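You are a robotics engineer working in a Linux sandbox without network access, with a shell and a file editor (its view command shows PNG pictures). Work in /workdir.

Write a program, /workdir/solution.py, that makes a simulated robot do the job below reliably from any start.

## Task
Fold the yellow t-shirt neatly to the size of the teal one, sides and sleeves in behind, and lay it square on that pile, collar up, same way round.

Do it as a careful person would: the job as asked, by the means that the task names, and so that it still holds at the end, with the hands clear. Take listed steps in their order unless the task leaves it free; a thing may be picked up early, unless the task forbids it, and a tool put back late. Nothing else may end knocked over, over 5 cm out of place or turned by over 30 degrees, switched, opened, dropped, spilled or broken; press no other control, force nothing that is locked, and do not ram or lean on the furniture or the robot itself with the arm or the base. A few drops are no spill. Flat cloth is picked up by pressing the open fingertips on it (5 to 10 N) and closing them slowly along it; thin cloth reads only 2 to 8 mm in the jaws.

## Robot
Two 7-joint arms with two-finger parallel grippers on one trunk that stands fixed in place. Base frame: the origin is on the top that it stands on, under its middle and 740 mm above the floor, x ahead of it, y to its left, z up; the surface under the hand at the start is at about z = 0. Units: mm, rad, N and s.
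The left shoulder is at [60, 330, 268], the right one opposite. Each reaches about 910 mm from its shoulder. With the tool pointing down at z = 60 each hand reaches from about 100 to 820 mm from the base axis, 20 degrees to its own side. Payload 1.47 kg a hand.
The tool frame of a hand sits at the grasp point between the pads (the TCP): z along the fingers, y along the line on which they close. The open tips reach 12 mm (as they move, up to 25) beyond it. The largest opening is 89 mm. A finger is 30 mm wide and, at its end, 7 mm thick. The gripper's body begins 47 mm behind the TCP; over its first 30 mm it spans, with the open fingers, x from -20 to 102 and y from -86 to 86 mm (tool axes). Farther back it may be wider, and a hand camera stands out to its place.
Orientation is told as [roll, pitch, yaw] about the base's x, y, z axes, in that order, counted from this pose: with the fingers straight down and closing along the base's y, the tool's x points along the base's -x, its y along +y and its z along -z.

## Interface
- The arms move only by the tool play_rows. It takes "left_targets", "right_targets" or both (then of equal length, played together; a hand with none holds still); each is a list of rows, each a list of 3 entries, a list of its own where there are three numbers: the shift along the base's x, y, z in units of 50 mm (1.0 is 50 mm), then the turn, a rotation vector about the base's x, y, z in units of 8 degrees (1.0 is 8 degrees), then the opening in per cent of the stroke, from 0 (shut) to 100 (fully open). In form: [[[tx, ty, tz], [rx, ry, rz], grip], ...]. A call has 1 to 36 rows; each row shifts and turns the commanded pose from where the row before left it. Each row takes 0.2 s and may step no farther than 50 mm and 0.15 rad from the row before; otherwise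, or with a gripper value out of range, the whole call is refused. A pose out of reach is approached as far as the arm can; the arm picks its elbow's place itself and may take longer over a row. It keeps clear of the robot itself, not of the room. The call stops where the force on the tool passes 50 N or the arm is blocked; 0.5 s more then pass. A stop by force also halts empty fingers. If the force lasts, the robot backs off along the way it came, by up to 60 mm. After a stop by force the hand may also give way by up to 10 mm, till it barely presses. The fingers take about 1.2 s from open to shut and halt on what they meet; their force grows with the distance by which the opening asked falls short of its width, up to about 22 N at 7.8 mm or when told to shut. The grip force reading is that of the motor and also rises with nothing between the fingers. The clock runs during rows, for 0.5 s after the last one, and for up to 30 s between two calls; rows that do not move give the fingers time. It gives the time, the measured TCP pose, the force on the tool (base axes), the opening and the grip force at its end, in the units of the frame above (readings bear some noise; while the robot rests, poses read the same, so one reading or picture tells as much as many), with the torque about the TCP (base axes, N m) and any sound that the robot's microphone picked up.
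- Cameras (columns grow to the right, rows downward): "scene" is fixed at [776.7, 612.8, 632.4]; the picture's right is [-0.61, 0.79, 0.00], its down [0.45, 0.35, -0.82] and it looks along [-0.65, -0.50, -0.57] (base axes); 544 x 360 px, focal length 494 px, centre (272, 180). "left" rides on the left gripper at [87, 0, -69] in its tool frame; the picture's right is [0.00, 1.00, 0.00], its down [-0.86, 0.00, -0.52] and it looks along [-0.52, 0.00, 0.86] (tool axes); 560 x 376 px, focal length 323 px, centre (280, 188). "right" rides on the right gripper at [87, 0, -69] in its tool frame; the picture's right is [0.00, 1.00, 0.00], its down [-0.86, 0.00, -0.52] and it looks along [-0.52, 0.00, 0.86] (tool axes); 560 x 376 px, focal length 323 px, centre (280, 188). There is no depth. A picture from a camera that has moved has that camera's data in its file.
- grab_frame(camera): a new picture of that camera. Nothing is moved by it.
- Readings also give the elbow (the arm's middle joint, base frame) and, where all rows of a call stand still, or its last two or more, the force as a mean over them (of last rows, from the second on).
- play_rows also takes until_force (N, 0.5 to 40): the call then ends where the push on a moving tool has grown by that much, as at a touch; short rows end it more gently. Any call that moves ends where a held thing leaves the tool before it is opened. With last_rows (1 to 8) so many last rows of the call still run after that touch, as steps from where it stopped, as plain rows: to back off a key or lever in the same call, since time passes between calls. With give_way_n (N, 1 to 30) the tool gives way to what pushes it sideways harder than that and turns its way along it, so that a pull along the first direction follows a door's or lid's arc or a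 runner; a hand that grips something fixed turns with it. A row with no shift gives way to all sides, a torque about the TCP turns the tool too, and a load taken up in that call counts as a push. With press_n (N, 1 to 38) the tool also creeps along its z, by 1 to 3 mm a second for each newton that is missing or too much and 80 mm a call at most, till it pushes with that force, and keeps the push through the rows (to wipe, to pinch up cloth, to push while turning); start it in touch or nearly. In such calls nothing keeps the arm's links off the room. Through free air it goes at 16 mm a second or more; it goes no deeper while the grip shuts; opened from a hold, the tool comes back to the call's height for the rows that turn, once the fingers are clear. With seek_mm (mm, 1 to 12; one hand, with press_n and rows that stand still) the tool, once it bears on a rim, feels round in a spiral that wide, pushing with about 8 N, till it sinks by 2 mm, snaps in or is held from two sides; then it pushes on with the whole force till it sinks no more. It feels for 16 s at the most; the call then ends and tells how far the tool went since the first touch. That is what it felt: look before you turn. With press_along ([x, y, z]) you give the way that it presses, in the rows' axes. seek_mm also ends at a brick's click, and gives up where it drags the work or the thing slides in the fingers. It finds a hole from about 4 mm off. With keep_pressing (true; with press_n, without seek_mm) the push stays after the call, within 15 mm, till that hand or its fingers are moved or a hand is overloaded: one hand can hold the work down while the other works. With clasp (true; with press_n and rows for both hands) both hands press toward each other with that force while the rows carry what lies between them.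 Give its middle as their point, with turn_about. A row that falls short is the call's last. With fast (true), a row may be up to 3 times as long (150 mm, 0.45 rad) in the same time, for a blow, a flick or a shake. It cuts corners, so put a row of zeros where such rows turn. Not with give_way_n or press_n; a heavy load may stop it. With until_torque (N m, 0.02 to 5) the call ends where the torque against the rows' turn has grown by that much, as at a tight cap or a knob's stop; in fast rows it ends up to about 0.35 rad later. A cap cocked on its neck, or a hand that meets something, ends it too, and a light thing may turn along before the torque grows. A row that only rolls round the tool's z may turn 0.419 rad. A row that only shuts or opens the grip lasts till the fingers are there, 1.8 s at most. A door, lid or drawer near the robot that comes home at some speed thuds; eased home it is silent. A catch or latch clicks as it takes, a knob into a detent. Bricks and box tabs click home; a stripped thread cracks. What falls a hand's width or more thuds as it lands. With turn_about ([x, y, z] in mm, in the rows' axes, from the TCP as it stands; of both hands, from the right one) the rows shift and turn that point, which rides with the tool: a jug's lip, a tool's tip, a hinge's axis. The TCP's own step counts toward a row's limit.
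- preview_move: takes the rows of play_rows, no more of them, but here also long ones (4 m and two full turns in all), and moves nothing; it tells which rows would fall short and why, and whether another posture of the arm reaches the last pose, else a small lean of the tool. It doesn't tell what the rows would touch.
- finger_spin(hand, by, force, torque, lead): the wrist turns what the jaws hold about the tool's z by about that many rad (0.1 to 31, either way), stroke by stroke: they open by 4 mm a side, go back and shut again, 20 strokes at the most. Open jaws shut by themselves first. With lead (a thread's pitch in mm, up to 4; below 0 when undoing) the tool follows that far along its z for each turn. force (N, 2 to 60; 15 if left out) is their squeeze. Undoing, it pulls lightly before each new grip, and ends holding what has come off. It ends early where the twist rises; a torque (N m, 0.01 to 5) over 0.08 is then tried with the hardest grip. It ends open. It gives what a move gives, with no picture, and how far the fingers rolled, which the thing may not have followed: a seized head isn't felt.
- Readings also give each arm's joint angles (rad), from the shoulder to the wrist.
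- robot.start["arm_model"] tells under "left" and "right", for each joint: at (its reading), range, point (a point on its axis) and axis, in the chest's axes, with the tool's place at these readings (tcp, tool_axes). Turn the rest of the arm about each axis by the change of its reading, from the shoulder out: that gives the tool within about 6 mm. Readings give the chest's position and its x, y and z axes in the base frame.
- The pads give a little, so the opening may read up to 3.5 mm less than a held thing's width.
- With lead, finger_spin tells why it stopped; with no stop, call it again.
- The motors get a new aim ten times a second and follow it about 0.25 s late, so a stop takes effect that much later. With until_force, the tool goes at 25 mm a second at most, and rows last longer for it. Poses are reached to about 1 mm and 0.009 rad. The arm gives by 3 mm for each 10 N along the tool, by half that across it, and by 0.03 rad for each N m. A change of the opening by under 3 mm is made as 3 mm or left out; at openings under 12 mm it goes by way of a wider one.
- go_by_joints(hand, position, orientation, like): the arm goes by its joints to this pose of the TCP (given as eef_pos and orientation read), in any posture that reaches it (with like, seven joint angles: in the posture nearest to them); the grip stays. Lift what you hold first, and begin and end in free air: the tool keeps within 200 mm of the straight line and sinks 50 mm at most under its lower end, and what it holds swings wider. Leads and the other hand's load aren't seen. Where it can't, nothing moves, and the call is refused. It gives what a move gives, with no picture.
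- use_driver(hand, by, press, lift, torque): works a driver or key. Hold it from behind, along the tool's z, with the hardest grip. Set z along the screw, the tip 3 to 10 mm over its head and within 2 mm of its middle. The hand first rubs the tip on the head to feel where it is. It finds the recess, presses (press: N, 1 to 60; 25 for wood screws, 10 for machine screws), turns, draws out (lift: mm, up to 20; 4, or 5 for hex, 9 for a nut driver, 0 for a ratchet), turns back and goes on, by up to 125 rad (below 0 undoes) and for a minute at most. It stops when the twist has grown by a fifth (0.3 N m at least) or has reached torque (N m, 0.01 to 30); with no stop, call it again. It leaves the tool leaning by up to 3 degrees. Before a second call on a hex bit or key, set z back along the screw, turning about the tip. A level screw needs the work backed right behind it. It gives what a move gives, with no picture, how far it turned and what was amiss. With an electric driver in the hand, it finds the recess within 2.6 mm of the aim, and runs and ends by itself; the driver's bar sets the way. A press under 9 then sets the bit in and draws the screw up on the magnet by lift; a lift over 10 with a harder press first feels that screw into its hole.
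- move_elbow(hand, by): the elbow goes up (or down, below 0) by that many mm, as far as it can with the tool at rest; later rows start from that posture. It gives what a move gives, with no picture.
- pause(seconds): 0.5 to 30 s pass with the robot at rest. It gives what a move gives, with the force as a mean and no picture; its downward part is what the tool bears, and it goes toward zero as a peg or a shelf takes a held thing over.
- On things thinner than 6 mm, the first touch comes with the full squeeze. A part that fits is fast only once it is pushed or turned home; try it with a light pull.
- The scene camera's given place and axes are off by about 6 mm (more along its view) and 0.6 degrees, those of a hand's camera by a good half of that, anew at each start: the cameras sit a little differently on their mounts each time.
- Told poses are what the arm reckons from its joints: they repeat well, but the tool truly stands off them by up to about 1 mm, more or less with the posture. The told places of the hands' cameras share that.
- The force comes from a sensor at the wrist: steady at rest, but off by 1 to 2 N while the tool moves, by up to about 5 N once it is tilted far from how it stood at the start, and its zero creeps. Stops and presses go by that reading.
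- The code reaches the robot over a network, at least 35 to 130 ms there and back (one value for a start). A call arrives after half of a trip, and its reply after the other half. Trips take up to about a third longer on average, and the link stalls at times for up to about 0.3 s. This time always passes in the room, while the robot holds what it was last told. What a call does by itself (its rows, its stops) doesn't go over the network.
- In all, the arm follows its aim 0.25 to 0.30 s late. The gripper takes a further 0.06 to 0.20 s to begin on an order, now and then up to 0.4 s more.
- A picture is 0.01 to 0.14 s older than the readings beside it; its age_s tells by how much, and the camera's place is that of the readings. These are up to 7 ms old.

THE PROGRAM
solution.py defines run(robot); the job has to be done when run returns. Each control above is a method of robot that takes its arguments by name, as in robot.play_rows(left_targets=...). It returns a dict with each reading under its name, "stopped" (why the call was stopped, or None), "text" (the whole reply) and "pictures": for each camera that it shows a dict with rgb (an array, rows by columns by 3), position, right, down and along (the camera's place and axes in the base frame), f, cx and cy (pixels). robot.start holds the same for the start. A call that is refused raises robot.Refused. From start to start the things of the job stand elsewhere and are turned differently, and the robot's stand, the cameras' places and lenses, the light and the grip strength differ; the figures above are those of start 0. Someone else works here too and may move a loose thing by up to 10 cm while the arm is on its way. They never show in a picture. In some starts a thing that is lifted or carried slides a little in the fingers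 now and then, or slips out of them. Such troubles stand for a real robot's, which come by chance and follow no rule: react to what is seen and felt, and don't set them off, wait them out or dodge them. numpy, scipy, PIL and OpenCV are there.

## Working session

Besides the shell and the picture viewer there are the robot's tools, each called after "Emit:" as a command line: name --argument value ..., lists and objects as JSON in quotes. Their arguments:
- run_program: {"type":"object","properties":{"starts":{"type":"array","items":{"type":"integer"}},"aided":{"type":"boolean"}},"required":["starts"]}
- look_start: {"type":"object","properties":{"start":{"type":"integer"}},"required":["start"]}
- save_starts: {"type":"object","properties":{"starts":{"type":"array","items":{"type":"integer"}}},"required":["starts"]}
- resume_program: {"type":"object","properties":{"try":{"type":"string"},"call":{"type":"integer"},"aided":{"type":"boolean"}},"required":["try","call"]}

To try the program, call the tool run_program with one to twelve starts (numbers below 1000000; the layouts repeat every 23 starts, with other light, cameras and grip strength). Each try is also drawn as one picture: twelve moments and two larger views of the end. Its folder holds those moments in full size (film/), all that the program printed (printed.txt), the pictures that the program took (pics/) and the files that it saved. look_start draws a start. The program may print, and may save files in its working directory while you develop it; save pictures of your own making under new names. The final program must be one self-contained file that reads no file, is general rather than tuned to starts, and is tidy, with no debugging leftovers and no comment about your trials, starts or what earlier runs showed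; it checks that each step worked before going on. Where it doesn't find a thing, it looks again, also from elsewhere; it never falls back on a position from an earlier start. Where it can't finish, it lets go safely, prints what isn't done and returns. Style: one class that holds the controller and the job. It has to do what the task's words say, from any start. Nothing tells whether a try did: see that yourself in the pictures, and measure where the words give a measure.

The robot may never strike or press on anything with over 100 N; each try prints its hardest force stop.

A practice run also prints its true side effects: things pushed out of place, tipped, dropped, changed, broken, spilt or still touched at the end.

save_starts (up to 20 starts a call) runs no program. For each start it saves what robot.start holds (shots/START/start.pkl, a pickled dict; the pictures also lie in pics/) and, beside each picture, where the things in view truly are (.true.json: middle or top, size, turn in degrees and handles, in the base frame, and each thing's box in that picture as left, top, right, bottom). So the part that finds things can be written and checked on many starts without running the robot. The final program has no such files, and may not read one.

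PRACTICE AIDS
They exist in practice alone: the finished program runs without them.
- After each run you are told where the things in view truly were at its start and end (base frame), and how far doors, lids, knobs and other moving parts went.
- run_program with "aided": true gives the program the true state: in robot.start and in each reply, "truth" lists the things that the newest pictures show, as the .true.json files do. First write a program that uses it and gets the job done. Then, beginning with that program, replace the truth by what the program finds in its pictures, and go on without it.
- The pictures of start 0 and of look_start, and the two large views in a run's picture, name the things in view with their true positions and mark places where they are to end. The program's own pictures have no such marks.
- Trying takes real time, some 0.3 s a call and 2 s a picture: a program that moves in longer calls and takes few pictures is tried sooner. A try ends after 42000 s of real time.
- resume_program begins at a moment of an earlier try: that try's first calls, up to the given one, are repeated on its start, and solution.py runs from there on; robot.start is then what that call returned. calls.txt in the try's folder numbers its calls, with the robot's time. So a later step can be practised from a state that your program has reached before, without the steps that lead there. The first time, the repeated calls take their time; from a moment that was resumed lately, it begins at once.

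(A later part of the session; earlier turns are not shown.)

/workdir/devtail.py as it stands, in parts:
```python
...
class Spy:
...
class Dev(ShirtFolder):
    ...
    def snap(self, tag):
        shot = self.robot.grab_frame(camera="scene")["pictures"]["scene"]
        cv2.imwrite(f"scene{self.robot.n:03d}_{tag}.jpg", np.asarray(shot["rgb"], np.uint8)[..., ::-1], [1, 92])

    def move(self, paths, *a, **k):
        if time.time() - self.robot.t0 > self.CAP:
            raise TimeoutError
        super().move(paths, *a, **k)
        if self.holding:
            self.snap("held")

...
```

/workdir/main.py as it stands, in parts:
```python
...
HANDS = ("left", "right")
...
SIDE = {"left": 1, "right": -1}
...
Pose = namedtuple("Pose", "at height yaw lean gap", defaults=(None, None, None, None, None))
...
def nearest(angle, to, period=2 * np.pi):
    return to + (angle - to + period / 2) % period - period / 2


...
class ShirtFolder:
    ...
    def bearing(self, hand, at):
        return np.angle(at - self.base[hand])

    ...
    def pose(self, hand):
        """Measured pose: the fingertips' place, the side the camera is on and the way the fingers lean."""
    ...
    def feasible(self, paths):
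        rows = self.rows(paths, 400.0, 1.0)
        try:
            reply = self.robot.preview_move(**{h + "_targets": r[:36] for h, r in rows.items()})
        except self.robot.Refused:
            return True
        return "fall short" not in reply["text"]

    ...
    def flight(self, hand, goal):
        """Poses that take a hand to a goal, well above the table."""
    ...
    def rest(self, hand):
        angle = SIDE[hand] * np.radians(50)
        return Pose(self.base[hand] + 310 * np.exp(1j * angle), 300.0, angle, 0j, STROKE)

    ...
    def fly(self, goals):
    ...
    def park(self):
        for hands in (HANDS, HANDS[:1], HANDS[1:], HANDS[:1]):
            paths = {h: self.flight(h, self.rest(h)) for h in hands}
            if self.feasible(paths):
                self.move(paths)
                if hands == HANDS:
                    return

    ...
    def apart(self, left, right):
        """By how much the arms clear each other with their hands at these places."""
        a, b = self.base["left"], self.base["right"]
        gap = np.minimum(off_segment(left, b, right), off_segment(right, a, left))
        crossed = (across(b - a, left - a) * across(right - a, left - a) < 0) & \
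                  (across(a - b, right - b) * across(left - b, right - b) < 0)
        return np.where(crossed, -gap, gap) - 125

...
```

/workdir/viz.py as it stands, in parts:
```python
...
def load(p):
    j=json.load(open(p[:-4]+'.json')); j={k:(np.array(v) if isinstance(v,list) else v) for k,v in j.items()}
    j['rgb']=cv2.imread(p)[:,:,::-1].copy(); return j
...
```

View /tmp/s.png

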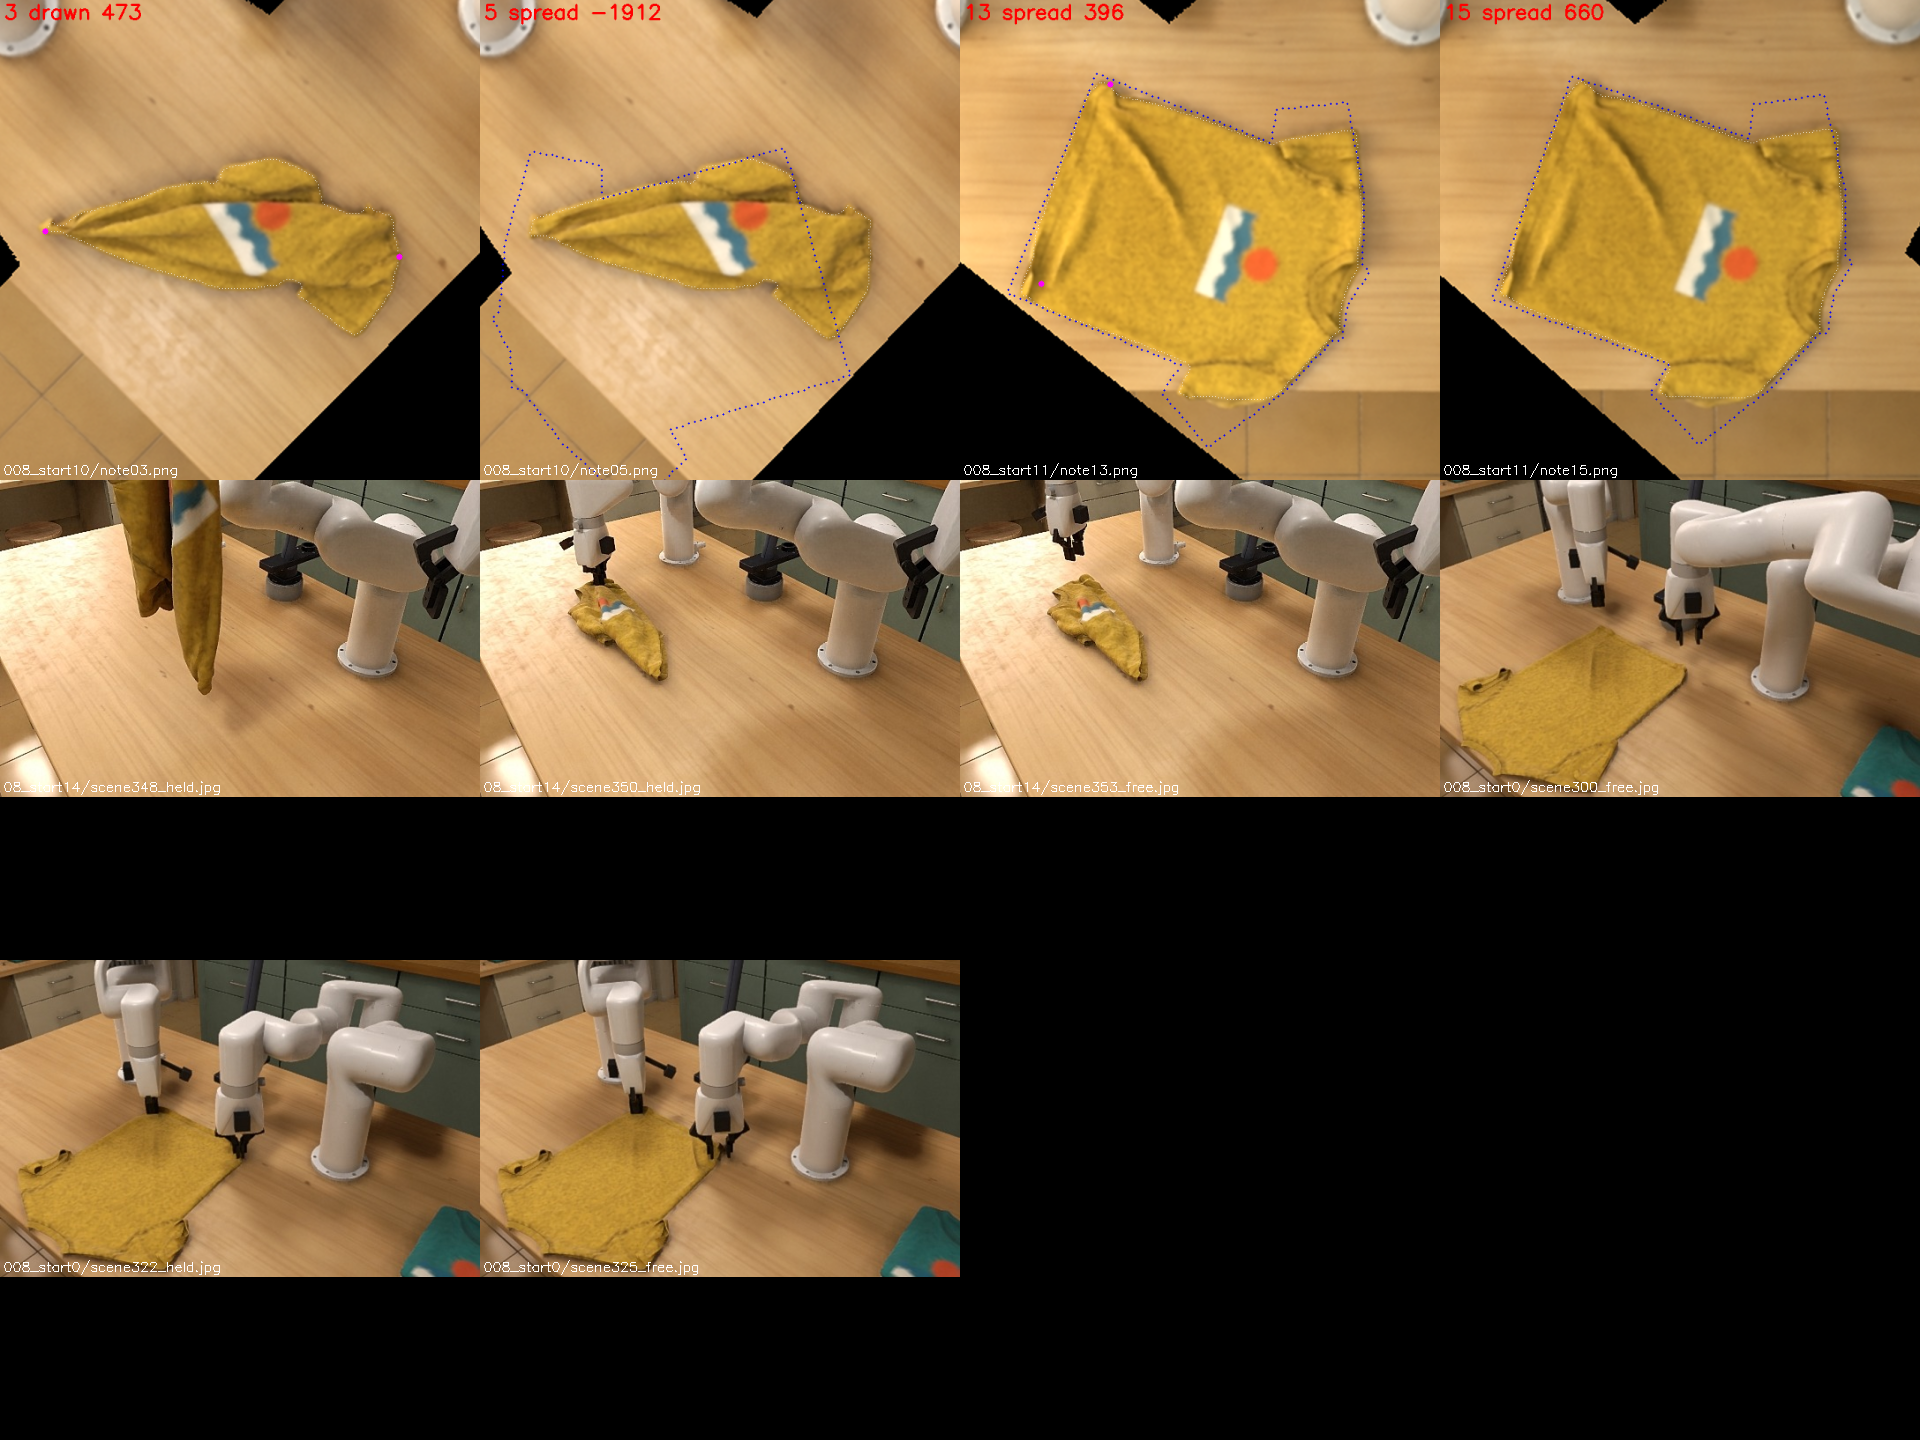

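```bash
cd /workdir && cat > t009.py <<'E'

def run(robot):
    file = open("log.txt", "w")
    log = lambda *a: print(*a, file=file, flush=True)
    job = Dev(Spy(robot, lambda *a: None)); job.log = log
    start = int(os.getcwd().split("start")[-1].split("_")[0])
    def show(tag):
        s = job.state
        log(tag, round(s["time"], 1), *[f"{h[0]} {np.round(s[h + '_joint angles'], 2).tolist()} el{np.round(s[h + '_elbow']).astype(int).tolist()} p{np.round(s[h + '_eef_pos']).astype(int).tolist()}" for h in HANDS], s["stopped"] or "")
    show("start"); job.park(); show("park")
    try:
        if start in (0, 11):
            for rep in range(4):
                for h in HANDS:
                    m = (lambda z: z) if h == "left" else np.conj
                    job.move({h: job.flight(h, Pose(m(560 + 20j), 160.0, job.bearing(h, m(560 + 20j))))})
                    job.move({h: [Pose(m(600 + 140j), 500.0), Pose(m(180 + 140j), 130.0)]})
                    job.move({h: job.flight(h, job.rest(h))})
                show(f"cycle{rep}")
            for h in HANDS:
                if start == 0:
                    job.state = job.robot.move_elbow(hand=h, by=300); show("elbow " + h); log(job.state["text"][:200])
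                else:
                    q = job.state[h + "_joint angles"]
                    job.state = job.robot.go_by_joints(hand=h, position=job.state[h + "_eef_pos"], orientation=job.state[h + "_orientation"], like=[-0.87, -0.3, 0, 1.0, 0, 1.3, 0]); show("joints " + h); log(job.state["text"][:200])
            job.fly({h: Pose(450 + SIDE[h] * 200j, 200.0, job.bearing(h, 450 + SIDE[h] * 200j)) for h in HANDS}); show("out")
            for h in HANDS:
                job.state = job.robot.move_elbow(hand=h, by=300); show("elbow " + h)
        else:
            for centre, angle in {20: ((400, 0), (620, 0), (420, 45)), 18: ((400 + 230j, 0), (480 + 230j, -30), (520 + 200j, 20)), 19: ((330 + 220j, -8), (300 + 260j, 0), (560 + 150j, -40))}[start]:
                line = 1j * np.exp(1j * np.radians(angle))
                try:
                    pair = lambda s: {h: Pose(centre + SIDE[h] * line * s / 2, 130.0, nearest(np.angle(SIDE[h] * line), job.bearing(h, centre)), None, 45.0) for h in HANDS}
                    job.fly(pair(230))
                    for s in (190, 165, 150, 140, 130, 120, 110, 100):
                        ok = job.feasible({h: [p] for h, p in pair(s).items()})
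                        job.move({h: [p] for h, p in pair(s).items()}, step=8.0)
                        d = abs(job.pose("left").at - job.pose("right").at)
                        log(centre, angle, s, ok, round(d), round(float(job.apart(*(p.at for p in pair(s).values())))), np.round(job.state["left_contact_force"]), job.state["text"][:0])
                        if d > s + 4: log(job.state["text"][:300]); break
                except Hitch as e:
                    log(centre, angle, "hitch", e)
                job.snap("pair"); show("pair")
                job.move({h: [Pose(job.pose(h).at + SIDE[h] * line * 50)] for h in HANDS}); job.park()
    except Exception:
        log(traceback.format_exc())
E
cat main.py devtail.py t009.py > solution.py; python3 -c "import ast;ast.parse(open('solution.py').read())"
```

```text
(no output)
```

Emit:
run_program --starts '[0,11,20,18,19]' --aided true

```text
start 0: the program ran to its end; ended at 127 s after 32 calls; force stops 0; side effects: none; picture: runs/009_start0/film.png
truly, at the start (base frame, mm): yellow t-shirt middle [306.0, 346.0, 26.0], its own corners (two of the hem, then the upper outer ends) [[287.0, 344.0, 1.0], [342.0, 306.0, 1.0], [377.0, 283.0, 5.0], [215.0, 384.0, 1.0]], the middle of its top edge [355.0, 241.0, 1.0], 24% lying open; folded teal t-shirt middle [184.0, 638.0, 31.0], turned 84.0 degrees; folded white t-shirt middle [187.0, 651.0, 10.0], turned 82.0 degrees
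truly, at the end (base frame, mm): yellow t-shirt middle [306.0, 346.0, 26.0], its own corners (two of the hem, then the upper outer ends) [[287.0, 344.0, 1.0], [342.0, 306.0, 1.0], [377.0, 283.0, 5.0], [215.0, 384.0, 1.0]], the middle of its top edge [355.0, 241.0, 1.0], 24% lying open

start 11: the program ran to its end; ended at 132 s after 32 calls; force stops 0; side effects: none; picture: runs/009_start11/film.png
truly, at the start (base frame, mm): yellow t-shirt middle [298.0, 454.0, 26.0], its own corners (two of the hem, then the upper outer ends) [[284.0, 467.0, 1.0], [293.0, 400.0, 1.0], [299.0, 359.0, 5.0], [266.0, 547.0, 1.0]], the middle of its top edge [253.0, 348.0, 1.0], 24% lying open; folded teal t-shirt middle [393.0, 777.0, 31.0], turned 86.0 degrees; folded white t-shirt middle [395.0, 790.0, 10.0], turned 83.0 degrees
truly, at the end (base frame, mm): yellow t-shirt middle [298.0, 454.0, 26.0], its own corners (two of the hem, then the upper outer ends) [[284.0, 467.0, 1.0], [293.0, 400.0, 1.0], [299.0, 359.0, 5.0], [266.0, 547.0, 1.0]], the middle of its top edge [253.0, 348.0, 1.0], 24% lying open

start 20: the program ran to its end; ended at 63 s after 68 calls; force stops 0; side effects: none; picture: runs/009_start20/film.png
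truly, at the start (base frame, mm): yellow t-shirt middle [456.0, -63.0, 26.0], its own corners (two of the hem, then the upper outer ends) [[437.0, -59.0, 1.0], [479.0, -111.0, 1.0], [505.0, -144.0, 5.0], [380.0, 1.0, 1.0]], the middle of its top edge [472.0, -177.0, 1.0], 24% lying open; folded teal t-shirt middle [392.0, 281.0, 31.0], turned 68.0 degrees; folded white t-shirt middle [398.0, 284.0, 10.0], turned 66.0 degrees
truly, at the end (base frame, mm): yellow t-shirt middle [456.0, -63.0, 26.0], its own corners (two of the hem, then the upper outer ends) [[437.0, -59.0, 1.0], [479.0, -111.0, 1.0], [505.0, -144.0, 5.0], [380.0, 1.0, 1.0]], the middle of its top edge [472.0, -177.0, 1.0], 24% lying open; folded teal t-shirt middle [392.0, 281.0, 31.0], turned 68.0 degrees; folded white t-shirt middle [398.0, 284.0, 10.0], turned 66.0 degrees

start 18: the program ran to its end; ended at 69 s after 68 calls; force stops 0; side effects: none; picture: runs/009_start18/film.png
truly, at the start (base frame, mm): yellow t-shirt middle [494.0, -40.0, 26.0], its own corners (two of the hem, then the upper outer ends) [[476.0, -35.0, 1.0], [516.0, -89.0, 1.0], [541.0, -122.0, 5.0], [421.0, 26.0, 1.0]], the middle of its top edge [507.0, -154.0, 1.0], 24% lying open; folded teal t-shirt middle [511.0, 227.0, 31.0], turned 103.0 degrees; folded white t-shirt middle [509.0, 229.0, 10.0], turned 100.0 degrees
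truly, at the end (base frame, mm): yellow t-shirt middle [494.0, -40.0, 26.0], its own corners (two of the hem, then the upper outer ends) [[476.0, -35.0, 1.0], [516.0, -89.0, 1.0], [541.0, -122.0, 5.0], [421.0, 26.0, 1.0]], the middle of its top edge [507.0, -154.0, 1.0], 24% lying open

start 19: the program ran to its end; ended at 66 s after 68 calls; force stops 0; side effects: none; picture: runs/009_start19/film.png
truly, at the start (base frame, mm): yellow t-shirt middle [467.0, -49.0, 26.0], its own corners (two of the hem, then the upper outer ends) [[450.0, -43.0, 1.0], [485.0, -99.0, 1.0], [507.0, -135.0, 5.0], [400.0, 23.0, 1.0]], the middle of its top edge [470.0, -164.0, 1.0], 24% lying open; folded teal t-shirt middle [349.0, 222.0, 31.0], turned 83.0 degrees; folded white t-shirt middle [352.0, 237.0, 10.0], turned 81.0 degrees
truly, at the end (base frame, mm): yellow t-shirt middle [467.0, -49.0, 26.0], its own corners (two of the hem, then the upper outer ends) [[450.0, -43.0, 1.0], [485.0, -99.0, 1.0], [507.0, -135.0, 5.0], [400.0, 23.0, 1.0]], the middle of its top edge [470.0, -164.0, 1.0], 24% lying open
```

```bash
cd /workdir/runs; for s in 0 11 20 18 19; do echo == $s; cut -c1-260 009_start$s/log.txt; done
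```

```text
== 0
start 0.0 l [-1.09, -0.41, 0.49, 2.17, 0.2, 1.34, 2.46] el[48, 252, 555] p[389, 510, 304] r [0.78, 0.07, 0.07, 1.59, -0.0, 1.48, -2.29] el[109, -277, 557] p[390, 41, 358] 
park 6.8 l [-0.72, -0.58, -0.11, 2.29, -0.06, 1.43, 0.06] el[-32, 257, 541] p[259, 568, 324] r [-0.36, -0.63, -0.37, 2.28, -0.21, 1.46, 0.24] el[-72, -300, 533] p[259, -567, 324] 
cycle0 34.2 l [-0.75, -0.58, -0.09, 2.29, -0.05, 1.44, 0.06] el[-30, 253, 541] p[259, 566, 324] r [-0.38, -0.62, -0.35, 2.28, -0.2, 1.46, 0.22] el[-68, -298, 535] p[261, -566, 325] 
cycle1 63.0 l [-0.77, -0.58, -0.08, 2.29, -0.04, 1.43, 0.04] el[-27, 251, 542] p[259, 568, 325] r [-0.4, -0.62, -0.34, 2.28, -0.19, 1.46, 0.21] el[-68, -295, 535] p[259, -564, 325] 
cycle2 91.7 l [-0.79, -0.58, -0.06, 2.29, -0.03, 1.43, 0.04] el[-24, 251, 542] p[260, 568, 324] r [-0.43, -0.62, -0.32, 2.28, -0.18, 1.46, 0.2] el[-64, -291, 536] p[259, -566, 324] 
cycle3 119.1 l [-0.81, -0.58, -0.04, 2.28, -0.02, 1.44, 0.02] el[-21, 248, 542] p[260, 567, 325] r [-0.46, -0.61, -0.3, 2.28, -0.17, 1.45, 0.19] el[-60, -289, 537] p[260, -568, 324] 
elbow left 120.0 l [-0.81, -0.58, -0.05, 2.28, -0.02, 1.44, 0.02] el[-21, 248, 542] p[260, 567, 325] r [-0.46, -0.61, -0.3, 2.28, -0.17, 1.45, 0.18] el[-60, -289, 537] p[260, -568, 324] 
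time: 120.0
left_eef_pos: [259.9, 567.2, 324.6]
left_orientation: [0.003, -0.004, -2.274]
left_contact_force: [0.5, -0.3, -0.2]
left_moment: [0.05, 0.08, -0.01]
left_gripper_width: 88.8
left_grasp_for
elbow right 121.1 l [-0.81, -0.58, -0.05, 2.28, -0.02, 1.44, 0.02] el[-21, 248, 542] p[260, 567, 325] r [-0.78, -0.57, -0.07, 2.28, -0.04, 1.44, 0.04] el[-24, -252, 543] p[260, -568, 324] 
time: 121.1
left_eef_pos: [260.0, 567.1, 324.6]
left_orientation: [0.003, -0.004, -2.274]
left_contact_force: [0.6, -0.2, -0.1]
left_moment: [0.04, 0.09, -0.01]
left_gripper_width: 88.8
left_grasp_for
out 125.2 l [-0.23, -0.22, 0.52, 2.26, 0.13, 1.08, -0.1] el[47, 300, 564] p[450, 200, 224] r [-0.17, -0.22, 0.46, 2.26, 0.11, 1.08, -0.09] el[47, -304, 564] p[450, -201, 224] 
elbow left 126.1 l [-0.23, -0.22, 0.52, 2.26, 0.13, 1.08, -0.1] el[47, 300, 564] p[450, 200, 224] r [-0.17, -0.22, 0.46, 2.26, 0.11, 1.08, -0.09] el[47, -304, 564] p[450, -201, 224] 
elbow right 127.0 l [-0.23, -0.22, 0.52, 2.26, 0.13, 1.08, -0.1] el[47, 300, 564] p[450, 200, 224] r [-0.17, -0.22, 0.46, 2.26, 0.11, 1.08, -0.09] el[47, -304, 564] p[450, -201, 224] 
== 11
start 0.0 l [-1.2, -0.4, 0.66, 2.21, 0.25, 1.27, 2.48] el[62, 246, 554] p[409, 493, 277] r [0.82, 0.14, 0.08, 1.52, -0.01, 1.49, -2.25] el[120, -261, 551] p[385, 70, 353] 
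park 6.9 l [-0.83, -0.58, -0.04, 2.28, -0.02, 1.43, 0.02] el[-20, 246, 542] p[259, 568, 325] r [-0.34, -0.64, -0.39, 2.29, -0.23, 1.46, 0.25] el[-75, -303, 532] p[259, -567, 324] 
cycle0 34.2 l [-0.86, -0.57, -0.01, 2.28, 0.0, 1.44, 0.0] el[-15, 244, 543] p[261, 567, 324] r [-0.35, -0.64, -0.37, 2.28, -0.22, 1.46, 0.23] el[-73, -301, 533] p[260, -566, 324] 
cycle1 63.1 l [-0.87, -0.58, 0.0, 2.29, 0.0, 1.43, 0.0] el[-15, 241, 542] p[260, 566, 324] r [-0.38, -0.63, -0.36, 2.28, -0.2, 1.46, 0.21] el[-70, -298, 534] p[258, -569, 324] 
cycle2 92.0 l [-0.88, -0.58, 0.01, 2.29, 0.01, 1.43, -0.0] el[-13, 240, 542] p[260, 568, 324] r [-0.39, -0.63, -0.35, 2.29, -0.2, 1.45, 0.21] el[-69, -296, 534] p[259, -568, 324] 
cycle3 120.8 l [-0.91, -0.58, 0.03, 2.29, 0.02, 1.43, -0.02] el[-10, 238, 542] p[260, 567, 324] r [-0.43, -0.61, -0.32, 2.28, -0.19, 1.45, 0.2] el[-63, -292, 536] p[259, -568, 324] 
joints left 123.8 l [0.35, -0.95, -0.74, 2.24, -0.59, 1.68, 0.65] el[-131, 437, 469] p[260, 567, 324] r [-0.43, -0.61, -0.32, 2.28, -0.19, 1.45, 0.2] el[-64, -292, 536] p[260, -567, 324] 
time: 123.8
left_eef_pos: [259.7, 566.9, 323.5]
left_orientation: [0.002, 0.0, -2.274]
left_contact_force: [-0.1, 0.2, 0.3]
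left_moment: [-0.03, -0.01, 0.01]
left_gripper_width: 88.8
left_grasp_force:
joints right 125.4 l [0.35, -0.95, -0.74, 2.24, -0.59, 1.68, 0.65] el[-131, 437, 469] p[260, 567, 324] r [0.35, -0.94, -0.75, 2.24, -0.59, 1.68, 0.66] el[-130, -437, 471] p[260, -567, 324] 
time: 125.4
left_eef_pos: [259.8, 566.8, 323.6]
left_orientation: [0.002, 0.0, -2.274]
left_contact_force: [0.0, 0.2, 0.3]
left_moment: [-0.02, 0.0, 0.0]
left_gripper_width: 88.8
left_grasp_force: 0.2
out 129.5 l [1.34, -0.32, -0.93, 2.24, -0.29, 1.12, 0.24] el[86, 401, 556] p[450, 200, 224] r [1.3, -0.33, -0.91, 2.25, -0.29, 1.11, 0.22] el[83, -402, 556] p[450, -201, 225] 
elbow left 130.6 l [1.1, -0.25, -0.73, 2.25, -0.19, 1.1, 0.16] el[75, 377, 562] p[450, 200, 224] r [1.3, -0.33, -0.91, 2.25, -0.29, 1.11, 0.22] el[83, -402, 556] p[450, -201, 225] 
elbow right 131.7 l [1.11, -0.25, -0.73, 2.25, -0.19, 1.1, 0.16] el[76, 377, 562] p[450, 200, 224] r [1.08, -0.26, -0.71, 2.26, -0.19, 1.09, 0.15] el[73, -379, 561] p[450, -201, 225] 
== 20
start 0.0 l [0.93, -0.43, -0.3, 2.08, -0.12, 1.48, -2.47] el[26, 401, 555] p[364, 144, 354] r [1.4, -0.57, -0.83, 2.15, -0.42, 1.41, -2.41] el[77, -463, 534] p[415, -203, 303] 
park 6.9 l [-0.36, -0.64, -0.37, 2.28, -0.22, 1.46, 0.24] el[-73, 301, 533] p[258, 568, 325] r [-0.09, -0.71, -0.55, 2.27, -0.34, 1.51, 0.37] el[-98, -342, 520] p[259, -568, 325] 
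400 0 190 True 191 65 [ 0.  0. -0.] 
400 0 165 True 165 40 [-0.  0. -0.] 
400 0 150 True 150 25 [ 0. -0.  0.] 
400 0 140 True 140 15 [ 0.  0. -0.] 
400 0 130 True 130 5 [0. 0. 0.] 
400 0 120 True 120 -5 [0. 0. 0.] 
400 0 110 True 110 -15 [ 0.  0. -0.] 
400 0 100 True 107 -25 [-2.  8.  1.] 
time: 18.3
left_eef_pos: [401.2, 53.3, 153.3]
left_orientation: [-0.002, -0.017, -1.567]
left_contact_force: [-1.9, 8.4, 0.8]
left_moment: [-0.77, -0.14, -0.21]
left_gripper_width: 45.1
left_grasp_force: 0.1
left_joint angles: [0.023, -0.014, 0.651, 2.285, 0.03, 0.859, 2.229]
left_elbow: [97.0, 296.
pair 18.3 l [0.02, -0.01, 0.65, 2.28, 0.03, 0.86, 2.23] el[97, 297, 562] p[401, 53, 153] r [0.3, -0.01, 0.37, 2.28, 0.02, 0.87, 2.23] el[99, -298, 561] p[402, -54, 153] 
620 0 190 True 190 65 [0. 0. 0.] 
620 0 165 True 164 40 [0. 0. 0.] 
620 0 150 True 149 25 [ 0.  0. -0.] 
620 0 140 True 140 15 [0. 0. 0.] 
620 0 130 True 129 5 [0. 0. 0.] 
620 0 120 True 119 -5 [0. 0. 0.] 
620 0 110 True 110 -15 [0. 0. 0.] 
620 0 100 True 108 -25 [0. 5. 0.] 
time: 38.0
left_eef_pos: [621.7, 54.3, 153.1]
left_orientation: [-0.002, -0.009, -1.573]
left_contact_force: [0.2, 4.6, 0.3]
left_moment: [-0.4, 0.01, 0.03]
left_gripper_width: 45.1
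left_grasp_force: 0.1
left_joint angles: [0.34, 0.599, 0.152, 1.433, -0.086, 1.114, 2.073]
left_elbow: [252.9, 253.0, 
pair 38.0 l [0.34, 0.6, 0.15, 1.43, -0.09, 1.11, 2.07] el[253, 253, 481] p[622, 54, 153] r [0.55, 0.6, -0.13, 1.44, 0.09, 1.11, 1.98] el[240, -227, 482] p[621, -54, 154] 
420 45 190 True 191 60 [0. 0. 0.] 
420 45 165 True 165 36 [0. 0. 0.] 
420 45 150 True 149 22 [0. 0. 0.] 
420 45 140 True 141 13 [ 0.  0. -0.] 
420 45 130 True 129 3 [0. 0. 0.] 
420 45 120 True 121 -7 [0. 0. 0.] 
420 45 110 True 110 -16 [0. 0. 0.] 
420 45 100 True 106 -26 [-6.  5.  1.] 
time: 56.5
left_eef_pos: [383.5, 36.8, 153.2]
left_orientation: [0.0, -0.021, -0.787]
left_contact_force: [-6.1, 5.3, 1.3]
left_moment: [-0.49, -0.53, -0.17]
left_gripper_width: 45.1
left_grasp_force: 0.0
left_joint angles: [-0.36, -0.056, 1.089, 2.306, 0.066, 0.843, 3.04]
left_elbow: [84.0, 289.1, 
pair 56.5 l [-0.36, -0.06, 1.09, 2.31, 0.07, 0.84, 3.04] el[84, 289, 562] p[384, 37, 153] r [0.53, 0.17, 0.09, 2.06, -0.0, 0.92, 1.43] el[144, -274, 548] p[459, -39, 154] 
== 18
start 0.0 l [0.69, -0.22, -0.24, 2.14, -0.05, 1.21, -2.66] el[58, 347, 565] p[436, 155, 270] r [0.96, -0.4, -0.32, 2.19, -0.13, 1.33, -2.45] el[35, -395, 557] p[370, -129, 304] 
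park 6.9 l [-0.48, -0.61, -0.29, 2.28, -0.16, 1.44, 0.18] el[-60, 286, 537] p[259, 568, 325] r [-0.35, -0.63, -0.38, 2.28, -0.22, 1.47, 0.24] el[-73, -302, 533] p[258, -568, 325] 
(400+230j) 0 190 True 190 65 [-0.  0.  0.] 
(400+230j) 0 165 True 165 40 [-0.  0.  0.] 
(400+230j) 0 150 True 151 25 [0. 0. 0.] 
(400+230j) 0 140 True 140 15 [ 0.  0. -0.] 
(400+230j) 0 130 True 129 5 [ 0.  0. -0.] 
(400+230j) 0 120 True 120 -5 [-0.  0.  0.] 
(400+230j) 0 110 True 110 -15 [-0.  2.  0.] 
(400+230j) 0 100 True 107 -25 [ 2. 10. -2.] 
time: 19.9
left_eef_pos: [400.1, 283.9, 153.7]
left_orientation: [-0.005, -0.014, -1.569]
left_contact_force: [1.5, 9.8, -2.0]
left_moment: [-0.72, 0.05, 0.09]
left_gripper_width: 44.9
left_grasp_force: 0.1
left_joint angles: [-0.267, -0.349, 0.387, 2.592, 0.187, 0.888, 1.553]
left_elbow: [12.0, 296
pair 19.9 l [-0.27, -0.35, 0.39, 2.59, 0.19, 0.89, 1.55] el[12, 296, 560] p[400, 284, 154] r [0.62, 0.57, 0.46, 1.54, -0.26, 1.08, 2.7] el[208, -196, 489] p[401, 176, 154] 
(480+230j) -30 190 True 191 43 [-0.  0. -0.] 
(480+230j) -30 165 True 165 23 [-0.  1. -0.] 
(480+230j) -30 150 True 150 10 [-0. -0.  0.] 
(480+230j) -30 140 True 141 2 [-0. -0. -0.] 
(480+230j) -30 130 True 130 -7 [-0.  1.  0.] 
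(480+230j) -30 120 True 120 -15 [-0.  0.  0.] 
(480+230j) -30 110 True 111 -24 [ 1.  0. -0.] 
(480+230j) -30 100 True 106 -33 [ 7.  9. -0.] 
time: 40.8
left_eef_pos: [507.5, 276.8, 154.3]
left_orientation: [-0.002, -0.019, -2.091]
left_contact_force: [6.8, 8.9, -0.5]
left_moment: [-0.77, 0.53, 0.02]
left_gripper_width: 44.9
left_grasp_force: 0.1
left_joint angles: [-0.059, 0.037, 0.171, 2.224, 0.014, 0.892, 1.154]
left_elbow: [123.2, 325
pair 40.8 l [-0.06, 0.04, 0.17, 2.22, 0.01, 0.89, 1.15] el[123, 325, 559] p[508, 277, 154] r [0.82, 0.67, 0.14, 1.32, -0.09, 1.14, 3.06] el[207, -163, 466] p[454, 184, 154] 
(520+200j) 20 190 True 190 65 [-0.  0.  0.] 
(520+200j) 20 165 True 165 40 [0. 0. 0.] 
(520+200j) 20 150 True 149 25 [ 0.  0. -0.] 
(520+200j) 20 140 True 140 15 [-0.  0. -0.] 
(520+200j) 20 130 True 131 5 [-0.  0. -0.] 
(520+200j) 20 120 True 120 -5 [0. 0. 0.] 
(520+200j) 20 110 True 111 -15 [0. 1. 0.] 
(520+200j) 20 100 True 108 -25 [-2.  7.  0.] 
time: 62.6
left_eef_pos: [502.9, 250.7, 153.9]
left_orientation: [-0.009, -0.011, -1.223]
left_contact_force: [-2.1, 7.1, 0.4]
left_moment: [-0.64, -0.13, 0.04]
left_gripper_width: 45.3
left_grasp_force: 0.1
left_joint angles: [-0.201, 0.033, 0.375, 2.231, 0.002, 0.883, 2.093]
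left_elbow: [120.9, 32
pair 62.6 l [-0.2, 0.03, 0.38, 2.23, 0.0, 0.88, 2.09] el[121, 323, 559] p[503, 251, 154] r [0.83, 0.8, -0.08, 1.09, 0.07, 1.23, 1.97] el[231, -151, 433] p[541, 149, 154] 
== 19
start 0.0 l [0.69, -0.26, -0.25, 2.13, -0.06, 1.26, -2.67] el[49, 356, 564] p[431, 169, 286] r [1.43, -0.45, -0.86, 2.13, -0.35, 1.33, -2.43] el[86, -432, 546] p[427, -177, 288] 
park 6.9 l [-0.48, -0.61, -0.28, 2.28, -0.16, 1.45, 0.17] el[-58, 284, 537] p[259, 567, 326] r [-0.09, -0.72, -0.55, 2.27, -0.35, 1.51, 0.38] el[-101, -343, 518] p[259, -568, 324] 
(330+220j) -8 190 True 190 64 [ 0.  0. -0.] 
(330+220j) -8 165 True 165 40 [0. 0. 0.] 
(330+220j) -8 150 True 150 25 [ 0.  0. -0.] 
(330+220j) -8 140 True 140 15 [-0.  0. -0.] 
(330+220j) -8 130 True 129 5 [ 0. -0. -0.] 
(330+220j) -8 120 True 120 -5 [ 0.  0. -0.] 
(330+220j) -8 110 True 110 -15 [ 0. -0.  0.] 
(330+220j) -8 100 True 106 -25 [ 2. 11. -1.] 
time: 20.8
left_eef_pos: [338.0, 272.2, 153.5]
left_orientation: [-0.004, -0.019, -1.705]
left_contact_force: [2.4, 11.2, -0.7]
left_moment: [-0.9, 0.12, -0.02]
left_gripper_width: 45.2
left_grasp_force: 0.1
left_joint angles: [-0.22, -0.611, 0.414, 2.77, 0.307, 0.967, 1.382]
left_elbow: [-61.2, 281
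pair 20.8 l [-0.22, -0.61, 0.41, 2.77, 0.31, 0.97, 1.38] el[-61, 281, 536] p[338, 272, 154] r [0.72, 0.39, 0.41, 1.79, -0.18, 0.98, 2.91] el[164, -211, 520] p[324, 167, 153] 
(300+260j) 0 190 True 190 64 [-0.  0. -0.] 
(300+260j) 0 165 True 165 40 [-0.  0.  0.] 
(300+260j) 0 150 True 150 25 [-0. -0. -0.] 
(300+260j) 0 140 True 140 15 [-0.  0. -0.] 
(300+260j) 0 130 True 130 5 [ 0.  0. -0.] 
(300+260j) 0 120 True 120 -5 [-0. -0. -0.] 
(300+260j) 0 110 True 110 -15 [-0. -0.  0.] 
(300+260j) 0 100 True 105 -25 [ 2. 12. -2.] 
time: 39.5
left_eef_pos: [300.1, 312.7, 153.0]
left_orientation: [0.0, -0.023, -1.565]
left_contact_force: [1.8, 12.1, -1.6]
left_moment: [-0.94, 0.18, 0.11]
left_gripper_width: 44.9
left_grasp_force: 0.2
left_joint angles: [-0.279, -0.813, 0.342, 2.89, 0.309, 1.058, 1.379]
left_elbow: [-107.1, 264.
pair 39.5 l [-0.28, -0.81, 0.34, 2.89, 0.31, 1.06, 1.38] el[-107, 264, 505] p[300, 313, 153] r [0.78, 0.49, 0.45, 1.66, -0.23, 1.02, 2.86] el[172, -188, 505] p[301, 207, 153] 
(560+150j) -40 190 True 190 41 [-0.  0. -0.] 
(560+150j) -40 165 True 165 21 [-0.  0. -0.] 
(560+150j) -40 150 True 151 8 [-0.  0. -0.] 
(560+150j) -40 140 True 140 0 [-0.  0.  0.] 
(560+150j) -40 130 True 130 -9 [ 0. -0. -0.] 
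(560+150j) -40 120 True 120 -17 [ 0.  0. -0.] 
(560+150j) -40 110 True 110 -26 [ 0.  0. -0.] 
(560+150j) -40 100 True 107 -34 [ 5.  6. -1.] 
time: 59.2
left_eef_pos: [594.9, 194.1, 153.8]
left_orientation: [0.002, -0.014, -2.258]
left_contact_force: [5.3, 6.4, -1.2]
left_moment: [-0.49, 0.39, -0.09]
left_gripper_width: 45.2
left_grasp_force: 0.0
left_joint angles: [0.117, 0.349, 0.143, 1.81, -0.042, 0.991, 1.157]
left_elbow: [207.0, 305.
pair 59.2 l [0.12, 0.35, 0.14, 1.81, -0.04, 0.99, 1.16] el[207, 305, 526] p[595, 194, 154] r [0.68, 0.65, 0.1, 1.35, -0.07, 1.13, 3.06] el[226, -188, 470] p[527, 111, 154] 
```

```bash
cd /workdir
python3 - <<'E'
import json,glob,numpy as np,cv2
print([ {k:v for k,v in t.items() if k!='box'} for t in json.load(open('shots/20/pics/000_scene.true.json'))] if glob.glob('shots/20/pics/000_scene.true.json') else glob.glob('shots/20/*/*'))
ims=[]
for s,(px,py,yaw) in {20:(392,281,68),18:(511,227,103),11:(393,777,86)}.items():
    f=sorted(glob.glob(f'runs/008_start{s}/pics/*_left.json'))[4]
    c=json.load(open(f)); im=cv2.imread(f[:-4]+'png'); 
    if s==20: print(c)
    a=np.radians(yaw); u=np.array([np.cos(a),np.sin(a),0]); v=np.array([u[1],-u[0],0])
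    U,V=np.meshgrid(np.arange(-150,150,.5),np.arange(-150,150,.5))
    P=np.array([px,py,33.])+U[...,None]*u+V[...,None]*v-np.array(c['position'])
    d=P@c['along']; o=cv2.remap(im,(c['cx']-.5+c['f']*(P@c['right'])/d).astype('f'),(c['cy']-.5+c['f']*(P@c['down'])/d).astype('f'),cv2.INTER_CUBIC)
    cv2.rectangle(o,(300-189,300-229),(300+189,300+229),(255,255,255),1); ims.append(o)
cv2.imwrite('/tmp/s.png',np.hstack(ims))
E
```

```text
Traceback (most recent call last):
  File "<stdin>", line 2, in <module>
AttributeError: 'str' object has no attribute 'items'
```

View /tmp/s.png

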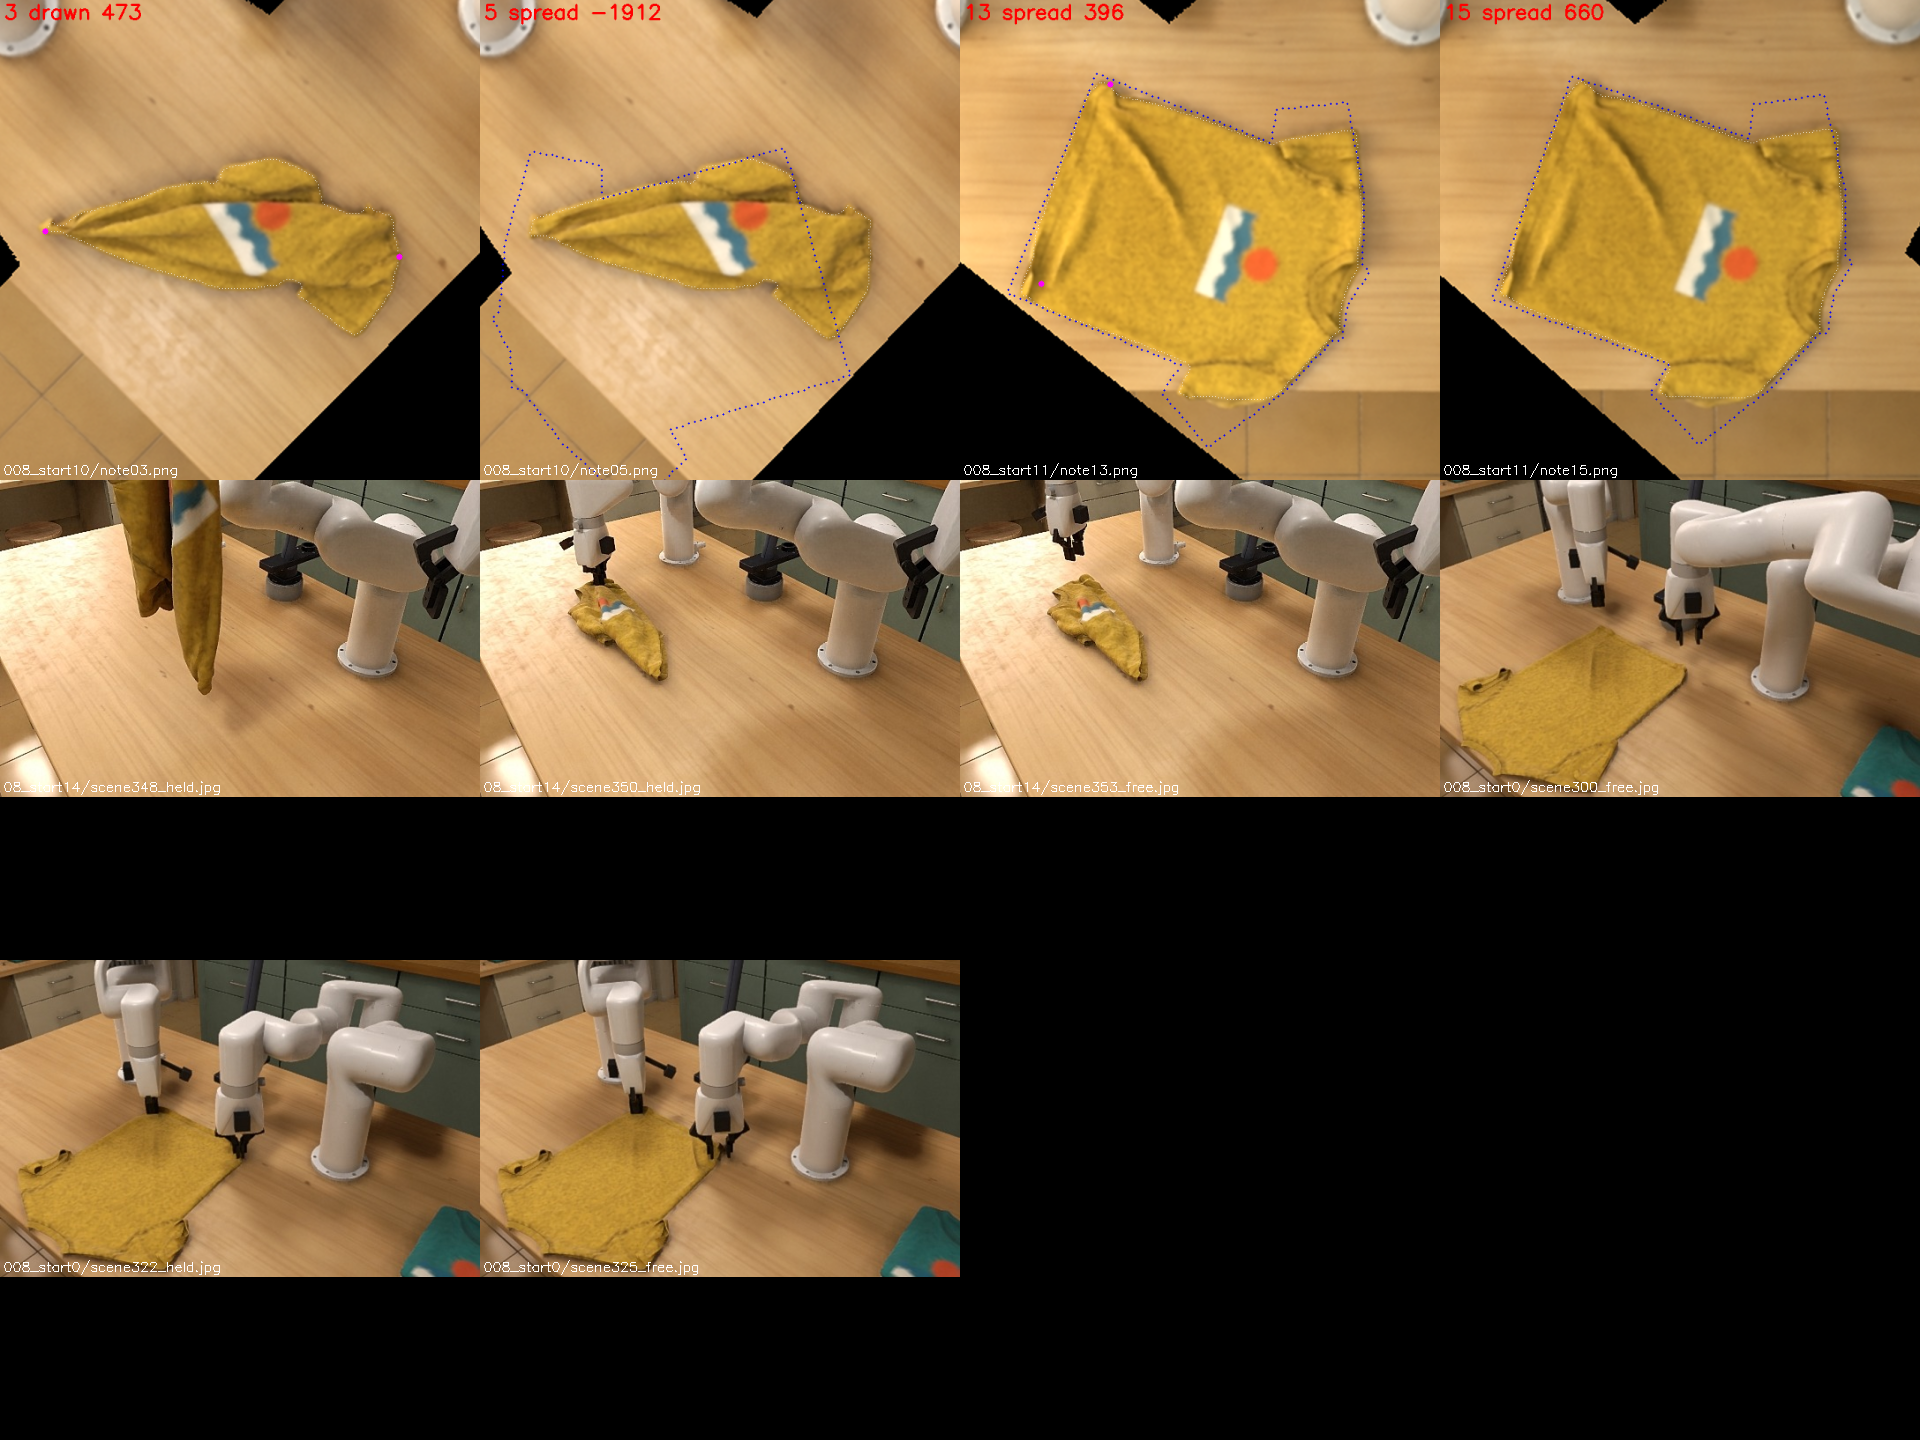

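```bash
cd /workdir && cat shots/20/pics/000_scene.true.json | tr -d ' \n' | cut -c1-1100; echo; python3 - <<'E'
import json,glob,numpy as np,cv2
ims=[]
for s,(px,py,yaw) in {20:(392,281,68),18:(511,227,103),11:(393,777,86)}.items():
    f=[x for x in sorted(glob.glob(f'runs/008_start{s}/pics/*_left.json')) if 'true' not in x][4]
    c=json.load(open(f)); im=cv2.imread(f[:-4]+'png'); 
    if s==20: print(c)
    a=np.radians(yaw); u=np.array([np.cos(a),np.sin(a),0]); v=np.array([u[1],-u[0],0])
    U,V=np.meshgrid(np.arange(-150,150,.5),np.arange(-150,150,.5))
    P=np.array([px,py,33.])+U[...,None]*u+V[...,None]*v-np.array(c['position'])
    d=P@c['along']; o=cv2.remap(im,(c['cx']-.5+c['f']*(P@c['right'])/d).astype('f'),(c['cy']-.5+c['f']*(P@c['down'])/d).astype('f'),cv2.INTER_CUBIC)
    cv2.rectangle(o,(300-189,300-229),(300+189,300+229),(255,255,255),1); ims.append(o)
cv2.imwrite('/tmp/s.png',np.hstack(ims))
E
```

```text
{"time_s":0.0,"things":[{"name":"yellowt-shirt","centre":[456.0,-63.0,26.0],"corners":[[345.0,14.0,7.0],[437.0,-176.0,8.0],[571.0,-83.0,5.0],[507.0,24.0,31.0]],"top_z":73.0,"own_corners":[[437.0,-59.0,1.0],[479.0,-111.0,1.0],[505.0,-144.0,5.0],[380.0,1.0,1.0]],"lies_open":0.24,"neck":[472.0,-177.0,1.0],"box":[191,238,302,329]},{"name":"foldedtealt-shirt","centre":[392.0,281.0,31.0],"size":[189.0,229.0,21.0],"yaw":68.0,"tilt":0,"foot_top_z":[21.0,42.0],"box":[359,222,464,328]},{"name":"foldedwhitet-shirt","centre":[398.0,284.0,10.0],"size":[189.0,229.0,21.0],"yaw":66.0,"tilt":0,"foot_top_z":[-2.0,22.0],"box":[358,264,464,335]}]}

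{'position': [402.1, 287.2, 448.3], 'right': [-0.1277, -0.9918, 0.0045], 'down': [-0.9787, 0.1268, 0.1616], 'along': [-0.1608, 0.0162, -0.9869], 'f': 322.8, 'cx': 280.0, 'cy': 188.0, 'age_s': 0.043}
```

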